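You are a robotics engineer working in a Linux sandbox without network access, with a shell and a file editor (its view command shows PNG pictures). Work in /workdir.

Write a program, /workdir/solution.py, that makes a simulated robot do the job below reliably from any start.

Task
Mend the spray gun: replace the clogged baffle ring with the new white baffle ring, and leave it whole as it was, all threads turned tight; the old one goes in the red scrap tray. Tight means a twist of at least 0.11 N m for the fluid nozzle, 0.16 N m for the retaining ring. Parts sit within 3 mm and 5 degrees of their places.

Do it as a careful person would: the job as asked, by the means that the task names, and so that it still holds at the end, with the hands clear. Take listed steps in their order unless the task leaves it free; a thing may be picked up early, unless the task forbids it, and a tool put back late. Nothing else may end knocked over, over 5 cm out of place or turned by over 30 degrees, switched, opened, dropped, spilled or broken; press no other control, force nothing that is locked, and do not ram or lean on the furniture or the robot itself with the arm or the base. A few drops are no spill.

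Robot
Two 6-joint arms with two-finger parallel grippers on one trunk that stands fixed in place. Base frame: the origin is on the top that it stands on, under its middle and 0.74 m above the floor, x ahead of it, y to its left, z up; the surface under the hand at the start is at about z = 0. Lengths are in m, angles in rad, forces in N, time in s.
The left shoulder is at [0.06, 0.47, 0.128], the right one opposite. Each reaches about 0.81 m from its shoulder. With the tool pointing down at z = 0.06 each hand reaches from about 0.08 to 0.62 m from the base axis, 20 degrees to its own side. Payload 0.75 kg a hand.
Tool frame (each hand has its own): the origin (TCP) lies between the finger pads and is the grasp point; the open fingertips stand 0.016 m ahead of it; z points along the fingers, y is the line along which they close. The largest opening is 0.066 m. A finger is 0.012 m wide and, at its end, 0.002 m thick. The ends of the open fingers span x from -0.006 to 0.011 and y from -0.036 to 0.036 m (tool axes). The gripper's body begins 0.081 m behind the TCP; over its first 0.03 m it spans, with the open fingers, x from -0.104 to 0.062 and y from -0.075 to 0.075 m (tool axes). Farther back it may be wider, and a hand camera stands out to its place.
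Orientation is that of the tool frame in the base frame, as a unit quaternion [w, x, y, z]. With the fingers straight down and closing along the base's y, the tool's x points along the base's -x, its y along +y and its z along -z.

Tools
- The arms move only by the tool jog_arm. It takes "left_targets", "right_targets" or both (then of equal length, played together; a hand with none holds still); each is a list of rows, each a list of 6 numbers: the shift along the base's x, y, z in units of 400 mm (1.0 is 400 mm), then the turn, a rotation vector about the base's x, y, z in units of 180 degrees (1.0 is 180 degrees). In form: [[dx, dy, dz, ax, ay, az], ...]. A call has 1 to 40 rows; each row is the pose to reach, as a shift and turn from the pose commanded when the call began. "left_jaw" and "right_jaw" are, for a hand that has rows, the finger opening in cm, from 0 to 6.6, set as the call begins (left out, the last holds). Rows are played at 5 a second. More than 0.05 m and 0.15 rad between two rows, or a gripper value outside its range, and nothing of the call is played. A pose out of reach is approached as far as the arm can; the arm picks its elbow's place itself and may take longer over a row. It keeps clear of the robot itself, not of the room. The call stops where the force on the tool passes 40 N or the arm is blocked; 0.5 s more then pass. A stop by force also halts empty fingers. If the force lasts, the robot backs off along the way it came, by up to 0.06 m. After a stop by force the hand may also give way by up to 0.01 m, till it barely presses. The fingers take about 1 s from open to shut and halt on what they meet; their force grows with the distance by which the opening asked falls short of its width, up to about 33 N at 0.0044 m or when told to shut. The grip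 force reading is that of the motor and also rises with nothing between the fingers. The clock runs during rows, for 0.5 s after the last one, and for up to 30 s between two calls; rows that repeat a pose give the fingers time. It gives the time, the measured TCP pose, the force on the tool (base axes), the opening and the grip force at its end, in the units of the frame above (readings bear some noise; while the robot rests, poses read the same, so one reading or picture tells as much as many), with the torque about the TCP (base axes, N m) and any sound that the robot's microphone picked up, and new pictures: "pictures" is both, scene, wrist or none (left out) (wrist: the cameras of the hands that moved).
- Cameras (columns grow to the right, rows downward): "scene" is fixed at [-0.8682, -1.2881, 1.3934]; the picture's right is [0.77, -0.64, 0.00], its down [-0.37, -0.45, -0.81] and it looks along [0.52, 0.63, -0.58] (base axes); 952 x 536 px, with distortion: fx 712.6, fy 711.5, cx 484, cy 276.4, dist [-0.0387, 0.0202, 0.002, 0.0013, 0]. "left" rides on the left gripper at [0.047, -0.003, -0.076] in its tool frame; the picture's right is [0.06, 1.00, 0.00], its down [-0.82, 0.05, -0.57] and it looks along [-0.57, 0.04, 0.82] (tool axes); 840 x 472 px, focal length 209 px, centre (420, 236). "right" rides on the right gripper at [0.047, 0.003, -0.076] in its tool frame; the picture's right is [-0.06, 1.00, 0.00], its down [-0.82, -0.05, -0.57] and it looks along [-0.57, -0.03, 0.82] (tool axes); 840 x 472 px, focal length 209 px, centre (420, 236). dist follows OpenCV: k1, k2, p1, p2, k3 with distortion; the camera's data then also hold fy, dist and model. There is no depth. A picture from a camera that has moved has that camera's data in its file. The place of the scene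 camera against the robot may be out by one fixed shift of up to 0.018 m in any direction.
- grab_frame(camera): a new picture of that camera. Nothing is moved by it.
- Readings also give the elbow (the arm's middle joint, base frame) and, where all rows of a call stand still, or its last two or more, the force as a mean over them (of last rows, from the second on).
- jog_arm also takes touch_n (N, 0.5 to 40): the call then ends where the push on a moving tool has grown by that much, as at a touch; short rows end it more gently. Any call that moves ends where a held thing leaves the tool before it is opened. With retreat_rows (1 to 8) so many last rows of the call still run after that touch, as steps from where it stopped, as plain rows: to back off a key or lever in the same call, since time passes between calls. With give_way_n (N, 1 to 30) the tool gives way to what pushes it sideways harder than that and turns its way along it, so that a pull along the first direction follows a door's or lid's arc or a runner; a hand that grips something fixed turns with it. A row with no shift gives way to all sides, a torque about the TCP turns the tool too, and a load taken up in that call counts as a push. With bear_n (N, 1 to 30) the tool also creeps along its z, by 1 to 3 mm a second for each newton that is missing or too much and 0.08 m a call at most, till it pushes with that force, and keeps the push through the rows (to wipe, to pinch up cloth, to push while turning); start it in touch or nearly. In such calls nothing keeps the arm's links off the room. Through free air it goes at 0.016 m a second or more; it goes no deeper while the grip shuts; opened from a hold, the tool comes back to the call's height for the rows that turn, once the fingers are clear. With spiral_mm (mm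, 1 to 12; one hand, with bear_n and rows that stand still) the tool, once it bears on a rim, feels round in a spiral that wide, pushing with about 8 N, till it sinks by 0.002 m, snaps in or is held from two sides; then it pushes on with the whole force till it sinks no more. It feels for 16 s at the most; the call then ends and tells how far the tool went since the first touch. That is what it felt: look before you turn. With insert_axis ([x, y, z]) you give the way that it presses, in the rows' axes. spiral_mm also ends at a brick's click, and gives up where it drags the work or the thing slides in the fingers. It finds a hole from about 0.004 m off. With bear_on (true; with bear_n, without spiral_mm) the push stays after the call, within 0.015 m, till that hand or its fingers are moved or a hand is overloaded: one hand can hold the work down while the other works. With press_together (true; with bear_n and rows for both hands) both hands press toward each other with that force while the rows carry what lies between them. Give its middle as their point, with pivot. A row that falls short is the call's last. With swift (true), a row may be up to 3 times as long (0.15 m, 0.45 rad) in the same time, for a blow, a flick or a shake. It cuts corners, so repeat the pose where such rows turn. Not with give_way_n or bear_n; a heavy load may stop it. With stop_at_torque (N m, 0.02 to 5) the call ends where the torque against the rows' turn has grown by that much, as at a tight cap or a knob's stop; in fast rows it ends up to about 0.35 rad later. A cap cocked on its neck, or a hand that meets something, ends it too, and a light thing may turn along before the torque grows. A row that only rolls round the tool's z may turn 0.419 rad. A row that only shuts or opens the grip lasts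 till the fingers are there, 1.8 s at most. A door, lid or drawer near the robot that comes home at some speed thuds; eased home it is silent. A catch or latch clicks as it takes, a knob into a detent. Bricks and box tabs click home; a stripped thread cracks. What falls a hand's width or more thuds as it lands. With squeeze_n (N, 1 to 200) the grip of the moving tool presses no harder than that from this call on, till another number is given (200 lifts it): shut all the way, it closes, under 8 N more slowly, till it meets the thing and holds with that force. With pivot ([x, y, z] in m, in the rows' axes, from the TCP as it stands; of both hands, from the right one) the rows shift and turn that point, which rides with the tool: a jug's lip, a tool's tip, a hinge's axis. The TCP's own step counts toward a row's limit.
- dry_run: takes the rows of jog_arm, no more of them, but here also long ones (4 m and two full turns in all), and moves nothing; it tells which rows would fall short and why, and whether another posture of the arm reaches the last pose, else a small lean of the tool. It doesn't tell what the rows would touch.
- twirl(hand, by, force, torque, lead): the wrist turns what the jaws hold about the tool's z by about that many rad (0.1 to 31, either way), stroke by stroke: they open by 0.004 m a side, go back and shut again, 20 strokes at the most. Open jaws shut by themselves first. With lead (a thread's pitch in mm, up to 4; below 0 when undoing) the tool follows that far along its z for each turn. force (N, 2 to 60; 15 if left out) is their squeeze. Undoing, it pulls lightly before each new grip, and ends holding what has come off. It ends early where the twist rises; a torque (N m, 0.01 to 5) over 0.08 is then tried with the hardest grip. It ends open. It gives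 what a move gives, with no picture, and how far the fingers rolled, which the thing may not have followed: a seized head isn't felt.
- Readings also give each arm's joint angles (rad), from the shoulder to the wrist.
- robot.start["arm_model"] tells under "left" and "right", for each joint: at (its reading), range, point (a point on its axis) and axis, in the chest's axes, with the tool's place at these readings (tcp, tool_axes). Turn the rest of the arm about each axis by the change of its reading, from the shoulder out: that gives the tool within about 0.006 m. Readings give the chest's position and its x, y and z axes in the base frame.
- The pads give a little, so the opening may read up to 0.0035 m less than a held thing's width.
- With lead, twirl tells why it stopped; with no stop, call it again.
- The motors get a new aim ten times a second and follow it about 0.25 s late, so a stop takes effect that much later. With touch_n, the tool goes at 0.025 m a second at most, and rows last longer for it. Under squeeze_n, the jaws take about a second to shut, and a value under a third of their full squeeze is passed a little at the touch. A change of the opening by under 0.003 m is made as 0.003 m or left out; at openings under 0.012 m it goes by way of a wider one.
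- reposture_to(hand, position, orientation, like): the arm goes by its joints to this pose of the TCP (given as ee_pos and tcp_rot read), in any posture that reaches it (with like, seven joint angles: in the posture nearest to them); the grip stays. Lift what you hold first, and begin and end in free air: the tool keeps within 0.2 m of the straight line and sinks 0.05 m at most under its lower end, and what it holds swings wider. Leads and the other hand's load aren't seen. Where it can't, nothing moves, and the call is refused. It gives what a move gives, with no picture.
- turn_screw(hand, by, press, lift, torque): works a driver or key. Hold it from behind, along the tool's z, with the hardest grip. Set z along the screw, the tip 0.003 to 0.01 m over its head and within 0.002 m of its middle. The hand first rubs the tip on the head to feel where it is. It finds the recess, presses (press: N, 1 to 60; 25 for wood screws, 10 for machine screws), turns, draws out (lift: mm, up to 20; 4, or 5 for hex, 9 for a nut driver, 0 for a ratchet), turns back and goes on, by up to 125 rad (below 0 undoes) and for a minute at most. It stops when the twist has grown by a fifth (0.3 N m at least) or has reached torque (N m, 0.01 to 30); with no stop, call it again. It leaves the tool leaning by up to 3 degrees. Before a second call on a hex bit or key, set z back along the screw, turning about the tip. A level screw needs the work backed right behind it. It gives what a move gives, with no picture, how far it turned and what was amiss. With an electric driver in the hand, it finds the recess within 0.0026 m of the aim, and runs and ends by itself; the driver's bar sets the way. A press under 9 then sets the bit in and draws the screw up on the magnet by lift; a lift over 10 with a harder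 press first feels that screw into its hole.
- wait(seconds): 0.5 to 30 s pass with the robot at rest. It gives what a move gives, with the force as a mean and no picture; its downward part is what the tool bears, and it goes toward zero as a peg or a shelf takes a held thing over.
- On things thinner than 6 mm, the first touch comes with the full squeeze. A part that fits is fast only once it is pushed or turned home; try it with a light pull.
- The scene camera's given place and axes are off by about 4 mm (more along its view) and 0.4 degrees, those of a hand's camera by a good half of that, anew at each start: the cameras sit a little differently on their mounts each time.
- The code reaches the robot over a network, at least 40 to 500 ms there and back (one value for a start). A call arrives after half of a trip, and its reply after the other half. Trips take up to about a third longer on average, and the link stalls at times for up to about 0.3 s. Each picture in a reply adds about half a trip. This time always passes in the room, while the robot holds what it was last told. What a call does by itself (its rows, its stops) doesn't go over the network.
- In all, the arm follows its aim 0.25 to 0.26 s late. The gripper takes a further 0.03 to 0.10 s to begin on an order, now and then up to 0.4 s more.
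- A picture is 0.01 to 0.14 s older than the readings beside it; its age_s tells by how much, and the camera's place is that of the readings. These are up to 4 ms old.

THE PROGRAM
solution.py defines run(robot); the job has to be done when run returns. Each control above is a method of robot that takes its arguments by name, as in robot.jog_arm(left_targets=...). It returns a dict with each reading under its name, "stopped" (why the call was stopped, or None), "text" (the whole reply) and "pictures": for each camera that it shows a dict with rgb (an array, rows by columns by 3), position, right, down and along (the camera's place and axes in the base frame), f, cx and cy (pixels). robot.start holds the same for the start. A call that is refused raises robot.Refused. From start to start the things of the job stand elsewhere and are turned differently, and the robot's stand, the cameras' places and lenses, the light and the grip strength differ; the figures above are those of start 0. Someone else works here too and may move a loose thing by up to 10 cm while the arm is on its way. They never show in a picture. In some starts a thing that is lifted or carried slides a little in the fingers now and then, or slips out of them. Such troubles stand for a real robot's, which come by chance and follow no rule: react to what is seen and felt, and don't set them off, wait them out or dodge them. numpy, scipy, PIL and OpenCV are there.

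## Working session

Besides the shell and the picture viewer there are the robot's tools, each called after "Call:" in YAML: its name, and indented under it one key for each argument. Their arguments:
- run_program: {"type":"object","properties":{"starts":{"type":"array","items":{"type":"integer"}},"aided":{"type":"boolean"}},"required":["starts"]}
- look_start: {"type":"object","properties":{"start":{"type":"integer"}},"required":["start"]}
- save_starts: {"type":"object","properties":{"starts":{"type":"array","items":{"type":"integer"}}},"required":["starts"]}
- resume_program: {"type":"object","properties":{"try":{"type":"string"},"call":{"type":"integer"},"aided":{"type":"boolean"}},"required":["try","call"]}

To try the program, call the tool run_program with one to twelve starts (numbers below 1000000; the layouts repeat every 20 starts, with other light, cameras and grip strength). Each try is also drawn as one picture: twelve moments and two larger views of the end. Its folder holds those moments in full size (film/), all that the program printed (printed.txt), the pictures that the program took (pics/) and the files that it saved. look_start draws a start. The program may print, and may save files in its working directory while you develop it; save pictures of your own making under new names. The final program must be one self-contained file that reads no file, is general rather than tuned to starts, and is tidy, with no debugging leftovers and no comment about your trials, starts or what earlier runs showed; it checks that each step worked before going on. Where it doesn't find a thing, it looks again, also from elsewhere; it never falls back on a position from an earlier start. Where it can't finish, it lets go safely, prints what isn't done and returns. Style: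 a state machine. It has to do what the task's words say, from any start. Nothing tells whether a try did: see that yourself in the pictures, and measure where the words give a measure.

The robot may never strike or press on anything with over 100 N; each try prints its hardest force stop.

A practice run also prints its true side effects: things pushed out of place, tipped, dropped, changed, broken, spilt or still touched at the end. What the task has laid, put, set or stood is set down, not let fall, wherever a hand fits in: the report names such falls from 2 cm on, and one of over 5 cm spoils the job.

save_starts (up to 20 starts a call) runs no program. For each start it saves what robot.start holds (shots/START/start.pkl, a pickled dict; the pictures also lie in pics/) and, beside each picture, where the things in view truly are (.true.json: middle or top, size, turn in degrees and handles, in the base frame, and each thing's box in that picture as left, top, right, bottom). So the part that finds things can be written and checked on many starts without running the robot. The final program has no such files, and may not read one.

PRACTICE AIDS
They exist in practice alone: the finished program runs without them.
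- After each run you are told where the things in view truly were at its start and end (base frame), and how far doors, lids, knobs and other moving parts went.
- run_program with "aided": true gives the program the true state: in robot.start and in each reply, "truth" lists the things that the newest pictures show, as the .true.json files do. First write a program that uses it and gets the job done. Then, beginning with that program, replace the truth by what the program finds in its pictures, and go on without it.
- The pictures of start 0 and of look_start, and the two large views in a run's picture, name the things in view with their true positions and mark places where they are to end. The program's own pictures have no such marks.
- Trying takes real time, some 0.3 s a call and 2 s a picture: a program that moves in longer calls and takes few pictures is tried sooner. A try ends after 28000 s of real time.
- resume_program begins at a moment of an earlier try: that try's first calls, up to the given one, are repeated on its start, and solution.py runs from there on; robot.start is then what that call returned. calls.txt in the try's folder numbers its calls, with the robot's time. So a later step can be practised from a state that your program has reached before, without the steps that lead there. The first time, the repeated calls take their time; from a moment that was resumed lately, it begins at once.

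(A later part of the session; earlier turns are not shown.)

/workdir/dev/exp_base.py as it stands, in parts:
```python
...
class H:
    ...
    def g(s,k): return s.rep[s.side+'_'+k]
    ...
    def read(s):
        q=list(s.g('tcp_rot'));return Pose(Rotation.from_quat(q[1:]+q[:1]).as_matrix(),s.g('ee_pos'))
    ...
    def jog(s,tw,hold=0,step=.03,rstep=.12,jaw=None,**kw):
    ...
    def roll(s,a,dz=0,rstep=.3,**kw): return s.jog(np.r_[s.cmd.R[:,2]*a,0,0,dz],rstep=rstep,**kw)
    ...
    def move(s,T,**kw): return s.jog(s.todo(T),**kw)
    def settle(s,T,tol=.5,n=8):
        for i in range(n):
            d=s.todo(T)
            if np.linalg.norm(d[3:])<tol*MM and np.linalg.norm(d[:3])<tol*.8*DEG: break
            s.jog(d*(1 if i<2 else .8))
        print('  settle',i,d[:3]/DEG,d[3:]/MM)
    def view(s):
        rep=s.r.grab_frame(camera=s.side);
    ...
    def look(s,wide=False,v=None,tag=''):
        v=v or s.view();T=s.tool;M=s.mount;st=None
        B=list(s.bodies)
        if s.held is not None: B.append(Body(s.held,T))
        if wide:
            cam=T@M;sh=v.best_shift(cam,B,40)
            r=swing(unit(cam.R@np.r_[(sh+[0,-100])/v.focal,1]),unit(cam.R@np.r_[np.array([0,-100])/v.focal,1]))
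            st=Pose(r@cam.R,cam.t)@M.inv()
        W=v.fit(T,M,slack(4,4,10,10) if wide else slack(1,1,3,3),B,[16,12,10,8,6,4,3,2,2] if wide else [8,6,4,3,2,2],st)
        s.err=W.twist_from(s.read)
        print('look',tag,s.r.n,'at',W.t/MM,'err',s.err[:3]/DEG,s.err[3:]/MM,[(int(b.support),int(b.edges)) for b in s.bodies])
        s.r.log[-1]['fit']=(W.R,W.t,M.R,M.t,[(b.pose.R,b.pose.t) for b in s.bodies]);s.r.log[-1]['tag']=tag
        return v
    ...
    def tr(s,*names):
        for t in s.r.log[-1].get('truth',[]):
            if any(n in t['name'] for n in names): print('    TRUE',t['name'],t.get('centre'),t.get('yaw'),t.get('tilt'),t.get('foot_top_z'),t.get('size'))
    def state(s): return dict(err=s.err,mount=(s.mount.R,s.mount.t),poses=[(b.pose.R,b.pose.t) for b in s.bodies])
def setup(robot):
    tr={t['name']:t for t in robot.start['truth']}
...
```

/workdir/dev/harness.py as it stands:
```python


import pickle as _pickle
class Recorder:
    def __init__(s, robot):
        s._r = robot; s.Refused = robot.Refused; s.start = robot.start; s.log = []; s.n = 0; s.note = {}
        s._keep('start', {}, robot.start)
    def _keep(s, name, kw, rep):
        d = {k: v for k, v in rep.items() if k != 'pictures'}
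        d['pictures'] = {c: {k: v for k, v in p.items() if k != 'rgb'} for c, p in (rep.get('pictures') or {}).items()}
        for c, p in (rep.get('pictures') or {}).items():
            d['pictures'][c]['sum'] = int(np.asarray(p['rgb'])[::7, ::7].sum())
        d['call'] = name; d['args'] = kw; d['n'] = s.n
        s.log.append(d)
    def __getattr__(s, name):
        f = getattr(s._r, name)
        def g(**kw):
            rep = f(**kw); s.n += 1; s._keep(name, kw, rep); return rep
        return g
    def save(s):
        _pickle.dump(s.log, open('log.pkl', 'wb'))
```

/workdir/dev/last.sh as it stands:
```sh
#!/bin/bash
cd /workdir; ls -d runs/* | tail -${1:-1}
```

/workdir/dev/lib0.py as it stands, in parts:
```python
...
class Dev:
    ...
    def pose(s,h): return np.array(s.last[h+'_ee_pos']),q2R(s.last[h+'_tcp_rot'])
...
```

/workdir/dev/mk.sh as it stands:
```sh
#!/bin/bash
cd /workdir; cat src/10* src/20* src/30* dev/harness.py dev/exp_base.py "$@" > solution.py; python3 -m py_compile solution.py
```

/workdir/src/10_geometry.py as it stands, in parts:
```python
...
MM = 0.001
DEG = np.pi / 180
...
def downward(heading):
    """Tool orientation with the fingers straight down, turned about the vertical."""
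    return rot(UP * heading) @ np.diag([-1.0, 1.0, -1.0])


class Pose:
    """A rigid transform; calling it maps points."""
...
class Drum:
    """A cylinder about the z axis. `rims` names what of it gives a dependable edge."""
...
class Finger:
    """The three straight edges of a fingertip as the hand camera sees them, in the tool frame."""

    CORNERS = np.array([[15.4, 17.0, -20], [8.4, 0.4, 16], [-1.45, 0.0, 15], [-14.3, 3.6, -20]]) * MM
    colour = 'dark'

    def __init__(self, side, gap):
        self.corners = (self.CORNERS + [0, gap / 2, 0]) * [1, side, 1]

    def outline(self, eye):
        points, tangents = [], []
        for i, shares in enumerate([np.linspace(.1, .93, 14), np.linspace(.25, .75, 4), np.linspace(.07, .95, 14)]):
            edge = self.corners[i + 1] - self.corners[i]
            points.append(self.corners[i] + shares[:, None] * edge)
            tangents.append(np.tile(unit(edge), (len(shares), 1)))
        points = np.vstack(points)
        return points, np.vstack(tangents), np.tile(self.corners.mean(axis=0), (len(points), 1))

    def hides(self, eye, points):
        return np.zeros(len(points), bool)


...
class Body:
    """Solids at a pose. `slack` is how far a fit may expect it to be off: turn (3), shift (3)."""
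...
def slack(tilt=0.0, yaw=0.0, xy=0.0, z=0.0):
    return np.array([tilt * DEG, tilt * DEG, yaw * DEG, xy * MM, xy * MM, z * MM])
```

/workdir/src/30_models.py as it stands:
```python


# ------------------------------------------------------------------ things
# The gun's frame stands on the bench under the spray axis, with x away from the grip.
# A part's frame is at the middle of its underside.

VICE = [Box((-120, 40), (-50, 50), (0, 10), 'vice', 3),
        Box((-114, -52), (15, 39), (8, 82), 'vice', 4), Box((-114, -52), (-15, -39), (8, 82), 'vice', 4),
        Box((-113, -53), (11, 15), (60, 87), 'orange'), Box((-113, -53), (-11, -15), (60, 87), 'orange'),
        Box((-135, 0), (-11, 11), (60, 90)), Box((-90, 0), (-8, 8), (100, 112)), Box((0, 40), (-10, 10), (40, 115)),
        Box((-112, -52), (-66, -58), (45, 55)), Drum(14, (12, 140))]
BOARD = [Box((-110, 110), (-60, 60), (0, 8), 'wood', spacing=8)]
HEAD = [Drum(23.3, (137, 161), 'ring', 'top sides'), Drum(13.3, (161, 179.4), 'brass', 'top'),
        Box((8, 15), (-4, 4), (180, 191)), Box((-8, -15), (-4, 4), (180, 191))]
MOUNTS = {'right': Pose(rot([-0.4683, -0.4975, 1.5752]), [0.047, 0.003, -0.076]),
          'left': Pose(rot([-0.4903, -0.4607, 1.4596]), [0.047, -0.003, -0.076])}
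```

```bash
cd /workdir; for d in $(dev/last.sh 3); do echo $d; grep "look sweep" $d/printed.txt; done; grep -v sweep runs/006_start9/printed.txt | grep -v "air cap" | cut -c1-200 | sed -n 3,48p
```

```text
runs/006_start11
look sweep 15 at [272.72 -26.76 213.05] err [2.72 0.34 1.94] [-6.88  7.04 -1.25] [(99, 127), (77, 77)]
look sweep 17 at [273.71 -26.5  212.75] err [2.73 0.56 1.85] [-6.39  7.   -1.55] [(111, 130), (56, 56)]
look sweep 19 at [273.24 -26.47 211.1 ] err [2.66 0.37 1.73] [-7.06  7.03 -1.1 ] [(95, 127), (77, 77)]
look sweep 21 at [272.15 -27.13 210.71] err [3.12 0.38 1.66] [-6.85  6.07 -1.09] [(99, 128), (26, 26)]
look sweep 23 at [272.77 -28.39 212.56] err [3.19 0.63 1.95] [-6.03  5.41 -1.34] [(95, 137), (15, 15)]
look sweep 25 at [273.8  -26.21 214.58] err [2.75 0.75 1.77] [-5.8   6.49 -1.52] [(90, 123), (86, 86)]
look sweep 27 at [274.14 -26.48 213.25] err [2.7  0.85 1.83] [-5.76  6.82 -1.95] [(96, 125), (46, 46)]
runs/006_start14
look sweep 18 at [ 267.19 -100.39  213.67] err [-0.02  1.43 -6.16] [-1.31 -2.09  0.17] [(89, 124), (65, 66)]
look sweep 20 at [268.39 -99.85 212.1 ] err [-0.12  1.78 -6.  ] [-0.81 -2.45 -0.8 ] [(105, 126), (74, 75)]
look sweep 22 at [267.19 -99.38 212.62] err [ 0.01  1.45 -6.05] [-1.71 -2.48  0.22] [(91, 124), (65, 65)]
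look sweep 24 at [266.92 -99.87 212.06] err [ 0.01  1.64 -5.97] [-0.88 -3.17 -0.14] [(85, 117), (32, 32)]
look sweep 26 at [ 266.94 -101.7   212.6 ] err [ 0.2   1.67 -6.43] [-0.36 -3.6   0.2 ] [(114, 149), (18, 19)]
look sweep 28 at [ 268.04 -100.59  212.31] err [ 0.07  1.69 -6.22] [ 0.54 -2.79  0.01] [(95, 128), (71, 72)]
look sweep 30 at [268.01 -99.96 211.89] err [-0.1   1.8  -6.25] [ 0.21 -2.26 -0.01] [(94, 127), (46, 46)]
runs/006_start9
look sweep 12 at [209.95 -20.65 215.49] err [-0.51 -1.3   1.77] [-1.35  2.45 -3.01] [(95, 125), (60, 60)]
look sweep 14 at [211.19 -20.57 214.6 ] err [-0.58 -1.19  1.8 ] [-0.01  2.73 -4.2 ] [(117, 132), (76, 77)]
look sweep 16 at [209.07 -20.74 216.22] err [-0.51 -1.35  1.89] [-1.43  2.76 -2.98] [(94, 125), (61, 61)]
look sweep 18 at [210.26 -21.44 214.92] err [-0.9  -1.14  2.03] [-0.14  2.36 -4.48] [(97, 135), (14, 14)]
look sweep 20 at [211.34 -23.99 215.98] err [-0.62 -1.03  2.08] [ 0.54  1.11 -4.02] [(119, 158), (0, 0)]
look sweep 22 at [210.78 -22.26 218.41] err [-0.84 -1.15  1.95] [ 0.58  2.24 -4.19] [(85, 118), (84, 85)]
look sweep 24 at [211.34 -22.27 218.43] err [-0.69 -1.14  2.11] [ 0.64  2.63 -4.37] [(98, 134), (21, 21)]
look  6 at [211.05 -20.69 213.69] err [-0.53 -1.07  1.73] [-1.25  2.41 -3.21] [(97, 126), (61, 61)]
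  settle 5 [-0.15  0.16  0.22] [-0.05 -0.31 -0.29]
roll 13 read [211.2 -23.3 218.8] q [1.236, 0.403, 0.0, 1.04, 0.019, 1.691, 2.311] cmd-read [ 1.54 -0.41 -0.49] [-0.    0.07  7.55] F [3.4, 10.7, 3.7] [-0.16, 0.13, 0.05] None
roll 15 read [210.5 -23.5 219.2] q [1.237, 0.403, 0.0, 1.04, 0.021, 1.691, 1.271] cmd-read [ 1.47 -0.61 -0.16] [0.7  0.27 7.15] F [3.1, 12.6, 3.6] [-0.22, 0.02, -0.04] None
roll 17 read [210.4 -23.8 219.4] q [1.236, 0.403, 0.0, 1.04, 0.023, 1.693, 0.225] cmd-read [ 1.41 -0.8   0.01] [0.8  0.57 6.95] F [-0.4, 0.7, -2.7] [0.09, -0.12, 0.03] None
roll 19 read [210.8 -25.1 220. ] q [1.234, 0.403, 0.0, 1.038, 0.023, 1.702, -0.824] cmd-read [ 1.66 -0.89  0.01] [0.4  1.87 6.35] F [1.5, 2.7, 0.3] [-0.21, 0.07, 0.02] None
roll 21 read [210.2 -24.5 222.6] q [1.237, 0.401, 0.0, 1.03, 0.017, 1.705, -1.868] cmd-read [ 1.7  -0.5  -0.04] [1.   1.27 3.75] F [-2.0, -2.9, -1.5] [-0.08, -0.05, -0.02] None
roll 23 read [210.7 -24.9 222.8] q [1.237, 0.401, 0.0, 1.03, 0.016, 1.707, -2.567] cmd-read [ 1.75 -0.46 -0.06] [0.5  1.67 3.55] F [-2.9, -6.8, -4.5] [-0.06, -0.11, 0.0] None
look  27 at [208.39 -21.59 167.24] err [-0.61 -1.21  1.84] [-0.71  1.91 -3.76] [(74, 115), (50, 50)]
  settle 2 [-0.3   0.07 -0.  ] [ 0.31 -0.11 -0.24]
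look  30 at [210.06 -20.53 157.63] err [-0.6  -1.18  2.03] [-0.34  2.27 -4.37] [(66, 116), (48, 49)]
  settle 7 [-0.31  0.15 -0.07] [-0.46 -0.57 -1.23]
look  39 at [210.38 -19.52 159.23] err [-0.62 -1.16  2.05] [-0.12  2.28 -4.37] [(67, 117), (49, 49)]
pre 39 t 32.7 [210.38 -19.52 159.23] [ 0.64  0.11 -0.12] F [0.9, 2.5, 1.9] T [-0.24, -0.02, 0.02] gap 0.0661 0.0 None
 40 read [210.6 -21.8 163.4] q [1.234, 0.396, 0.0, 1.236, 0.028, 1.496, 2.313] cmd-read [ 0.64 -0.25 -0.76] [1.44 2.11 1.06] F [0.7, 2.2, 1.8] [-0.05, 0.05, -0.03] None
grip 41 read [209.2 -21.7 163.2] q [1.237, 0.396, 0.0, 1.237, 0.028, 1.497, 2.321] cmd-read [ 0.74 -0.31 -0.5 ] [2.84 2.01 1.26] F [-0.7, -1.0, 2.9] [0.09, -0.04, 0.03] None
turn 42 read [208.4 -23.1 163.5] q [1.237, 0.396, 0.0, 1.237, 0.03, 1.506, 0.757] cmd-read [ 1.11 -0.53  0.03] [3.64 3.41 1.36] F [-4.8, -8.6, -0.4] [0.04, -0.04, -0.06] None
look turn 43 at [206.9  -22.16 160.57] err [-0.43 -1.65  2.29] [-1.5   0.94 -2.93] [(53, 94), (42, 42)]
    TRUE retaining ring [0.21, -0.021, 0.15] 6.0 0 [0.138, 0.162] [0.047, 0.047, 0.024]
turn 44 read [210.1 -23.7 163.9] q [1.234, 0.4, 0.0, 1.229, 0.03, 1.515, -0.815] cmd-read [ 1.43 -0.74 -0.01] [1.94 4.01 1.36] F [-5.3, -12.2, 1.0] [-0.09, -0.2, -0.07] None
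look turn 45 at [211.57 -23.3  160.3 ] err [-0.45 -0.76  2.17] [ 1.47  0.4  -3.6 ] [(58, 84), (0, 0)]
    TRUE retaining ring [0.21, -0.021, 0.15] 96.0 0 [0.138, 0.162] [0.047, 0.047, 0.024]
turn 46 read [210.6 -22.3 164.1] q [1.236, 0.401, 0.0, 1.227, 0.024, 1.51, -2.382] cmd-read [ 1.28 -0.25  0.15] [1.44 2.61 1.56] F [-1.7, -3.7, -0.1] [-0.33, 0.13, -0.08] None
look turn 47 at [212.46 -19.77 160.38] err [-0.91 -0.85  2.26] [ 1.86  2.53 -3.72] [(68, 105), (26, 27)]
    TRUE retaining ring [0.21, -0.021, 0.151] -173.0 0 [0.139, 0.163] [0.047, 0.047, 0.024]
back 49 read [211.4 -21.4 163.5] q [1.234, 0.401, 0.0, 1.229, 0.028, 1.501, 2.314] cmd-read [ 0.89 -0.27 -0.66] [0.64 1.71 2.16] F [3.1, 7.0, 2.9] [-0.08, 0.16, 0.0] None
grip 50 read [208.9 -21.4 163.4] q [1.239, 0.401, 0.0, 1.229, 0.028, 1.504, 2.32] cmd-read [ 1.13 -0.55 -0.57] [3.14 1.71 2.26] F [-1.9, -2.3, -0.3] [0.08, 0.04, 0.03] None
turn 51 read [208.3 -23.3 163.6] q [1.237, 0.4, 0.0, 1.23, 0.028, 1.513, 0.761] cmd-read [ 1.48 -0.56  0.14] [3.74 3.61 2.46] F [-1.7, -0.4, 2.8] [-0.03, -0.19, -0.06] None
look turn 52 at [207.52 -22.06 159.73] err [-0.52 -1.34  2.32] [-0.78  1.24 -3.87] [(54, 92), (38, 43)]
    TRUE retaining ring [0.21, -0.021, 0.151] -86.0 0 [0.139, 0.163] [0.047, 0.047, 0.024]
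turn 53 read [210.5 -23.9 163.8] q [1.234, 0.4, 0.0, 1.229, 0.028, 1.515, -0.815] cmd-read [ 1.55 -0.55  0.09] [1.54 4.21 2.66] F [-5.1, -15.5, 0.2] [0.19, -0.25, -0.06] None
look turn 54 at [211.51 -23.03 159.74] err [-0.61 -0.74  2.16] [ 1.01  0.87 -4.06] [(59, 84), (0, 0)]
    TRUE retaining ring [0.21, -0.021, 0.151] 4.0 0 [0.139, 0.163] [0.047, 0.047, 0.024]
turn 55 read [211.2 -21.9 164.2] q [1.236, 0.403, 0.0, 1.223, 0.023, 1.513, -2.379] cmd-read [ 1.4  -0.23  0.37] [0.84 2.21 2.66] F [-1.2, -0.8, 0.9] [-0.32, 0.11, -0.05] None
look turn 56 at [211.95 -19.45 159.83] err [-0.98 -1.13  2.25] [ 0.75  2.45 -4.37] [(67, 105), (27, 27)]
    TRUE retaining ring [0.21, -0.021, 0.152] 94.0 0 [0.14, 0.164] [0.047, 0.047, 0.024]
back 58 read [212.1 -20.8 164.7] q [1.234, 0.403, 0.0, 1.222, 0.026, 1.506, 2.316] cmd-read [ 0.95 -0.18 -0.4 ] [-0.06  1.11  2.16] F [2.2, 3.9, 1.6] [0.08, 0.05, 0.01] None
grip 59 read [208.7 -20.6 164. ] q [1.239, 0.403, 0.0, 1.223, 0.026, 1.51, 2.32] cmd-read [ 1.15 -0.29 -0.66] [3.34 0.91 2.86] F [-0.5, 1.2, 0.2] [-0.02, 0.0, 0.02] None
turn 60 read [207.8 -23.6 164.3] q [1.239, 0.398, 0.0, 1.23, 0.03, 1.515, 0.757] cmd-read [ 1.5  -0.67 -0.11] [4.24 3.91 2.96] F [-1.1, 1.5, 1.2] [-0.06, -0.26, -0.09] None
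look turn 61 at [206.99 -22.77 160.46] err [-0.37 -1.34  2.31] [-0.81  0.83 -3.84] [(56, 93), (37, 43)]
    TRUE retaining ring [0.21, -0.021, 0.152] -177.0 0 [0.14, 0.164] [0.047, 0.047, 0.024]
turn 62 read [210.5 -24.7 164.7] q [1.234, 0.398, 0.0, 1.23, 0.026, 1.517, -0.812] cmd-read [ 1.55 -0.55  0.25] [1.54 5.01 2.96] F [-3.3, -10.3, -1.9] [-0.24, -0.06, -0.05] None
look turn 63 at [211.77 -23.65 160.44] err [-0.64 -0.83  2.22] [ 1.27  1.05 -4.26] [(56, 85), (0, 0)]
    TRUE retaining ring [0.21, -0.021, 0.152] -87.0 0 [0.14, 0.164] [0.047, 0.047, 0.024]
turn 64 read [211.6 -21.8 165. ] q [1.236, 0.405, 0.0, 1.218, 0.021, 1.515, -2.382] cmd-read [ 1.37 -0.12  0.26] [0.44 2.11 3.06] F [-2.9, -9.2, -1.9] [0.12, -0.1, -0.06] None
look turn 65 at [212.91 -18.79 160.96] err [-1.   -0.93  2.3 ] [ 1.31  3.01 -4.04] [(66, 106), (27, 27)]
```

```bash
cd /workdir; python3 - <<'E'
s=open('src/10_geometry.py').read()
s=s.replace("[[15.4, 17.0, -20], [8.4, 0.4, 16], [-1.45, 0.0, 15], [-14.3, 3.6, -20]]","[[16.3, 17.0, -20], [9.3, 0.4, 16], [-0.55, 0.0, 15], [-13.4, 3.6, -20]]")
open('src/10_geometry.py','w').write(s)
s=open('src/30_models.py').read().replace('[0.047,','[0.0479,');open('src/30_models.py','w').write(s)
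s=open('dev/exp_base.py').read()
s=s.replace("    def state(s): return dict(err=s.err,mount=(s.mount.R,s.mount.t),poses=[(b.pose.R,b.pose.t) for b in s.bodies])\n",
"""    def mark(s,name):
        print('MARK',name,s.r.n);_pickle.dump(dict(err=s.err,mount=(s.mount.R,s.mount.t),cmd=(s.cmd.R,s.cmd.t),poses=[(b.pose.R,b.pose.t) for b in s.bodies]),open(f'mark_{name}.pkl','wb'))
def restore(robot,head):
    st=_pickle.loads(STATE);h=H(robot,'right');h.err=st['err'];h.mount=Pose(*st['mount']);h.cmd=Pose(*st['cmd'])
    h.bodies=[Body(VICE+head,Pose(*st['poses'][0])),Body(BOARD,Pose(*st['poses'][1]),slack(0,.4,.5))]
    if 'right_ee_pos' not in h.rep: h.rep=robot.wait(seconds=.5)
    return h,h.bodies[0].pose
""")
s=s.replace("print('look',tag","if tag!='q': print('look',tag").replace("        print('  settle',i,d[:3]/DEG,d[3:]/MM)\n","        if i==n-1: print('  settle',i,d[:3]/DEG,d[3:]/MM)\n")
s=s.replace("t.get('foot_top_z'),t.get('size'))","t.get('foot_top_z'))")
open('dev/exp_base.py','w').write(s)
E
cat > dev/state.sh <<'E'
#!/bin/bash
python3 -c "print('STATE='+repr(open('$1','rb').read()))" > /workdir/dev/state.py
E
chmod +x dev/state.sh
cat > dev/e6.py <<'E'
def experiment(r):
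    h,G=setup(r)
    at=lambda z,a=0:Pose(downward(a*DEG),G([0,0,z*MM]))
    h.settle(at(215),1);h.look(True,tag='q')
    h.move(at(170),step=.015);h.look(tag='q');h.settle(at(158));h.look(tag='q');h.settle(at(158));h.look()
    h.roll(60*DEG)
    for i in range(8):
        h.jog(np.zeros(6),jaw=0,squeeze_n=25)
        h.roll(-270*DEG,dz=1.2*MM,rstep=.3)
        z0=h.read.t[2]
        h.jog([0,0,0,0,0,6*MM],step=.002);h.look(tag='q');print(i,'rise',(h.read.t[2]-z0)/MM,h.g('wrist_force'));h.tr('retain')
        if h.read.t[2]-z0>3.5*MM and i>1: break
        h.jog([0,0,0,0,0,-6*MM],step=.002)
        h.jog(np.zeros(6),jaw=5.8);h.roll(270*DEG,rstep=.4)
    h.mark('loose')
    h.bodies[0].solids=VICE;h.held=[Drum(23.3,(-10,20))]
    for i in range(5):
        h.jog([0,0,0,0,0,10*MM],step=.004);h.look(tag='lift');h.tr('retain','cap')
    h.roll(210*DEG);h.look(tag='up');h.mark('up')
E
dev/mk.sh dev/e6.py
```

```text
(no output)
```

Call:
run_program:
  starts: [9]
  aided: true

```text
start 9: the program ran to its end; ended at 85 s after 71 calls; force stops 0; side effects: sg ring is still touched; picture: runs/007_start9/film.png
truly, at the start (base frame, m): spray gun vice middle [0.196, 0.033, 0.083], turned -83.0 degrees; white baffle ring middle [0.27, -0.223, 0.019], turned -99.0 degrees; brass air cap middle [0.21, -0.021, 0.173], turned -83.0 degrees; fluid nozzle middle [0.21, -0.021, 0.167], turned -83.0 degrees; retaining ring middle [0.21, -0.021, 0.149], turned -83.0 degrees; red scrap tray inside top [0.232, 0.271, 0.004], turned -106.0 degrees; spray gun leaflet middle [0.496, -0.059, 0.133], turned -97.0 degrees; gun parts board middle [0.238, -0.293, 0.011], turned -99.0 degrees; red scrap tray middle [0.232, 0.271, 0.014], turned -106.0 degrees
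truly, at the end (base frame, m): spray gun vice middle [0.203, 0.028, 0.083], turned -80.0 degrees; white baffle ring middle [0.27, -0.223, 0.019], turned -99.0 degrees; brass air cap middle [0.057, -0.029, 0.019], turned 9.0 degrees; fluid nozzle middle [0.22, -0.025, 0.168], turned -39.0 degrees; retaining ring middle [0.218, -0.02, 0.216], turned -38.0 degrees; clogged baffle ring middle [0.221, -0.025, 0.15], turned -82.0 degrees; red scrap tray inside top [0.232, 0.271, 0.004], turned -106.0 degrees; spray gun leaflet middle [0.496, -0.059, 0.133], turned -97.0 degrees; red scrap tray middle [0.232, 0.271, 0.014], turned -106.0 degrees; gun parts board middle [0.238, -0.293, 0.011], turned -99.0 degrees
look  3 at [207.09 -22.07 268.6 ] err [-0.4  -1.08  1.37] [-1.21  2.63 -1.5 ] [(87, 127), (84, 86)]
  settle 7 [ 0.06  0.09 -0.15] [ 0.02 -0.88  1.72]
  settle 7 [0.16 0.1  0.12] [ 0.68  0.46 -0.48]
look  26 at [209.2  -21.8  158.76] err [-0.6  -1.14  2.06] [ 0.6   1.8  -4.14] [(67, 115), (49, 50)]
0 rise 0.7000000000000062 [-4.3, -13.3, -19.5]
    TRUE retaining ring [0.209, -0.023, 0.151] -173.0 0 [0.139, 0.163]
1 rise 1.2000000000000066 [-5.5, -13.4, -19.0]
    TRUE retaining ring [0.208, -0.024, 0.152] 98.0 0 [0.14, 0.164]
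2 rise 0.5000000000000004 [-4.7, -12.6, -16.2]
    TRUE retaining ring [0.208, -0.025, 0.153] 7.0 0 [0.141, 0.165]
3 rise -0.10000000000001674 [-3.5, -13.6, -13.2]
    TRUE retaining ring [0.209, -0.028, 0.154] -89.0 0 [0.142, 0.166]
4 rise 5.099999999999993 [0.2, -7.0, -9.4]
    TRUE retaining ring [0.211, -0.028, 0.164] 171.0 1 [0.151, 0.176]
MARK loose 59
look lift 61 at [222.46 -18.   187.8 ] err [-1.71  0.07  3.3 ] [ 1.06  9.3  -1.9 ] [(20, 82), (30, 30)]
    TRUE brass air cap [0.214, -0.03, 0.186] -10.0 13 [0.163, 0.21]
    TRUE retaining ring [0.214, -0.03, 0.175] 170.0 1 [0.162, 0.187]
look lift 63 at [217.73 -18.38 199.06] err [-1.65  0.05  3.15] [ 0.93  9.32 -0.94] [(21, 84), (33, 33)]
    TRUE brass air cap [0.209, -0.03, 0.196] -10.0 12 [0.173, 0.219]
    TRUE retaining ring [0.21, -0.03, 0.185] 171.0 1 [0.172, 0.197]
look lift 65 at [212.57 -15.79 211.21] err [-1.78  0.64  3.3 ] [ 2.87  9.61 -1.29] [(22, 84), (35, 36)]
    TRUE brass air cap [0.204, -0.028, 0.198] -11.0 8 [0.176, 0.219]
    TRUE retaining ring [0.203, -0.028, 0.197] 172.0 1 [0.185, 0.21]
look lift 67 at [212.94 -14.47 219.44] err [-1.98  0.87  3.35] [ 3.44 10.53 -2.26] [(24, 84), (37, 38)]
    TRUE brass air cap [0.202, -0.03, 0.195] -12.0 17 [0.171, 0.22]
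    TRUE retaining ring [0.202, -0.028, 0.206] 172.0 1 [0.194, 0.219]
look lift 69 at [213.02 -14.31 230.48] err [-1.92  1.11  3.28] [ 4.42 10.79 -1.52] [(22, 87), (41, 41)]
    TRUE brass air cap [0.202, -0.031, 0.195] -12.0 19 [0.17, 0.22]
    TRUE retaining ring [0.201, -0.028, 0.217] 172.0 1 [0.204, 0.229]
look up 71 at [211.2  -15.41 229.24] err [-0.79  0.42  3.23] [ 1.1   7.09 -2.36] [(20, 83), (65, 69)]
MARK up 71
```

```bash
cd /workdir; ls; ls src dev runs; cat src/10_geometry.py
```

```text
__pycache__
dev
pics
runs
shots
solution.py
src
start0
v
dev:
ba.py
ba1.pkl
ba1.py
core0.py
e1.py
e2.py
e3.py
e4.py
e5.py
e6.py
exp_base.py
fing.py
harness.py
kin.py
last.sh
lib0.py
mk.sh
mont.py
state.sh
t1.py
t2.py
tools.py
tri.py

runs:
002_start0
003_start9
004_start9
005_start9
006_start11
006_start14
006_start9
007_start9

src:
10_geometry.py
20_vision.py
30_models.py
import cv2
import numpy as np
from scipy.spatial.transform import Rotation

MM = 0.001
DEG = np.pi / 180
UP = np.array([0.0, 0.0, 1.0])


# ---------------------------------------------------------------- geometry

def rot(vector):
    return Rotation.from_rotvec(vector).as_matrix()


def rotvec(matrix):
    return Rotation.from_matrix(matrix).as_rotvec()


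def unit(vector):
    return vector / (np.linalg.norm(vector, axis=-1, keepdims=True) + 1e-12)


def ramp(x, low, high):
    return np.clip((x - low) / (high - low), 0, 1)


def wrap(angle, period=2 * np.pi):
    return (angle + period / 2) % period - period / 2


def swing(a, b):
    """The shortest rotation that takes direction a to direction b."""
    axis = np.cross(a, b)
    return rot(unit(axis) * np.arctan2(np.linalg.norm(axis), np.dot(a, b)))


def downward(heading):
    """Tool orientation with the fingers straight down, turned about the vertical."""
    return rot(UP * heading) @ np.diag([-1.0, 1.0, -1.0])


class Pose:
    """A rigid transform; calling it maps points."""

    def __init__(self, R=None, t=(0, 0, 0)):
        self.R = np.eye(3) if R is None else np.array(R, float)
        self.t = np.array(t, float)

    @staticmethod
    def upright(x, y, z=0.0, yaw=0.0):
        return Pose(rot(UP * yaw), [x, y, z])

    def __matmul__(self, other):
        return Pose(self.R @ other.R, self.R @ other.t + self.t)

    def __call__(self, points):
        return np.asarray(points) @ self.R.T + self.t

    def inv(self):
        return Pose(self.R.T, -self.R.T @ self.t)

    def shifted(self, shift):
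        return Pose(self.R, self.t + shift)

    def nudged(self, twist):
        """Turned about its own origin by twist[:3], shifted by twist[3:]."""
        return Pose(rot(twist[:3]) @ self.R, self.t + twist[3:])

    def twist_from(self, other):
        return np.r_[rotvec(self.R @ other.R.T), self.t - other.t]

    @property
    def yaw(self):
        return np.arctan2(-self.R[0, 1], self.R[1, 1])

    @property
    def tilt(self):
        return np.arccos(min(1.0, abs(self.R[2, 2])))


# ------------------------------------------------------------------ solids
# A solid gives points on its outline as seen from an eye (with their tangents and a point
# inside), and tells which other points it hides. Sizes are given in millimetres.

class Box:
    """A box with rounded edges."""

    def __init__(self, x, y, z, colour=None, radius=0.0, spacing=6.0):
        self.low, self.high = np.sort([x, y, z], axis=1).T * MM
        self.colour, self.radius = colour, radius * MM
        self.middle = (self.low + self.high) / 2
        half = (self.high - self.low) / 2 - self.radius
        points, tangents, across = [], [], []
        for axis in range(3):
            count = int(2 * half[axis] / (spacing * MM))
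            first, second = np.eye(3)[(axis + 1) % 3], np.eye(3)[(axis + 2) % 3]
            for a, b in [(1, 1), (1, -1), (-1, 1), (-1, -1)]:
                for along in (np.arange(count) + 0.5) / max(count, 1) * 2 - 1:
                    points.append(self.middle + half * (np.eye(3)[axis] * along + a * first + b * second))
                    tangents.append(np.eye(3)[axis])
                    across.append([a * first, b * second])
        self.points, self.tangents, self.across = map(np.array, (points, tangents, across))

    def outline(self, eye):
        view = np.einsum('nij,nj->ni', self.across, eye - self.points)
        sine = np.minimum(self.radius / (np.linalg.norm(view, axis=1, keepdims=True) + 1e-9), 1)
        view = unit(view)
        side = np.sign(view[:, :1] - view[:, 1:]) * view[:, ::-1] * [-1, 1]
        normal = sine * view + np.sqrt(1 - sine ** 2) * side
        seen = normal.min(axis=1) >= 0
        points = self.points + self.radius * np.einsum('ni,nij->nj', normal, self.across)
        return points[seen], self.tangents[seen], np.tile(self.middle, (seen.sum(), 1))

    def hides(self, eye, points):
        ray = points - eye + 1e-9
        grow = 0.8 * MM - 0.3 * self.radius
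        a, b = (self.low - grow - eye) / ray, (self.high + grow - eye) / ray
        return blocks(ray, np.minimum(a, b).max(axis=1), np.maximum(a, b).min(axis=1))


class Drum:
    """A cylinder about the z axis. `rims` names what of it gives a dependable edge."""

    def __init__(self, radius, z, colour=None, rims='top bottom sides', count=48):
        self.radius, (self.bottom, self.top) = radius * MM, np.array(z) * MM
        self.colour, self.rims = colour, rims.split()
        angles = np.arange(count) * 2 * np.pi / count
        self.out = np.c_[np.cos(angles), np.sin(angles), np.zeros(count)]

    def outline(self, eye):
        facing = self.out @ eye > self.radius
        middle = UP * (self.bottom + self.top) / 2
        parts = []
        for name, z, seen, inside in [('top', self.top, facing != (eye[2] > self.top), middle),
                                      ('face', self.top, np.full(len(facing), eye[2] > self.top), UP * self.top),
                                      ('bottom', self.bottom, facing != (eye[2] < self.bottom), middle)]:
            if name in self.rims:
                out = self.out[seen]
                parts.append((out * self.radius + UP * z, np.cross(UP, out), np.tile(inside, (len(out), 1))))
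        distance = np.hypot(eye[0], eye[1])
        if 'sides' in self.rims and distance > 1.3 * self.radius:
            heights = np.arange(self.bottom + 2 * MM, self.top - MM, 3 * MM)[:, None] * UP
            for sign in (-1, 1):
                angle = np.arctan2(eye[1], eye[0]) + sign * np.arccos(self.radius / distance)
                foot = self.radius * np.array([np.cos(angle), np.sin(angle), 0])
                parts.append((foot + heights, np.tile(UP, (len(heights), 1)), heights))
        return tuple(np.vstack(column) for column in zip(*parts))

    def hides(self, eye, points):
        ray = points - eye + 1e-9
        grow = 0.6 * MM
        a, b = (ray[:, :2] ** 2).sum(axis=1), ray[:, :2] @ eye[:2]
        square = b * b - a * (eye[:2] @ eye[:2] - (self.radius + grow) ** 2)
        root = np.sqrt(np.maximum(square, 0))
        low, high = (self.bottom - grow - eye[2]) / ray[:, 2], (self.top + grow - eye[2]) / ray[:, 2]
        return (square > 0) & blocks(ray, np.maximum((-b - root) / a, np.minimum(low, high)),
                                     np.minimum((-b + root) / a, np.maximum(low, high)))


class Finger:
    """The three straight edges of a fingertip as the hand camera sees them, in the tool frame."""

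    CORNERS = np.array([[16.3, 17.0, -20], [9.3, 0.4, 16], [-0.55, 0.0, 15], [-13.4, 3.6, -20]]) * MM
    colour = 'dark'

    def __init__(self, side, gap):
        self.corners = (self.CORNERS + [0, gap / 2, 0]) * [1, side, 1]

    def outline(self, eye):
        points, tangents = [], []
        for i, shares in enumerate([np.linspace(.1, .93, 14), np.linspace(.25, .75, 4), np.linspace(.07, .95, 14)]):
            edge = self.corners[i + 1] - self.corners[i]
            points.append(self.corners[i] + shares[:, None] * edge)
            tangents.append(np.tile(unit(edge), (len(shares), 1)))
        points = np.vstack(points)
        return points, np.vstack(tangents), np.tile(self.corners.mean(axis=0), (len(points), 1))

    def hides(self, eye, points):
        return np.zeros(len(points), bool)


def blocks(ray, enter, leave):
    return (enter < leave) & (leave > 0) & (enter < 1 - 2.5 * MM / np.linalg.norm(ray, axis=1))


class Body:
    """Solids at a pose. `slack` is how far a fit may expect it to be off: turn (3), shift (3)."""

    def __init__(self, solids, pose, slack=(0,) * 6):
        self.solids, self.pose, self.slack = solids, pose, np.array(slack, float)
        self.support = self.edges = 0.0


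def slack(tilt=0.0, yaw=0.0, xy=0.0, z=0.0):
    return np.array([tilt * DEG, tilt * DEG, yaw * DEG, xy * MM, xy * MM, z * MM])
```

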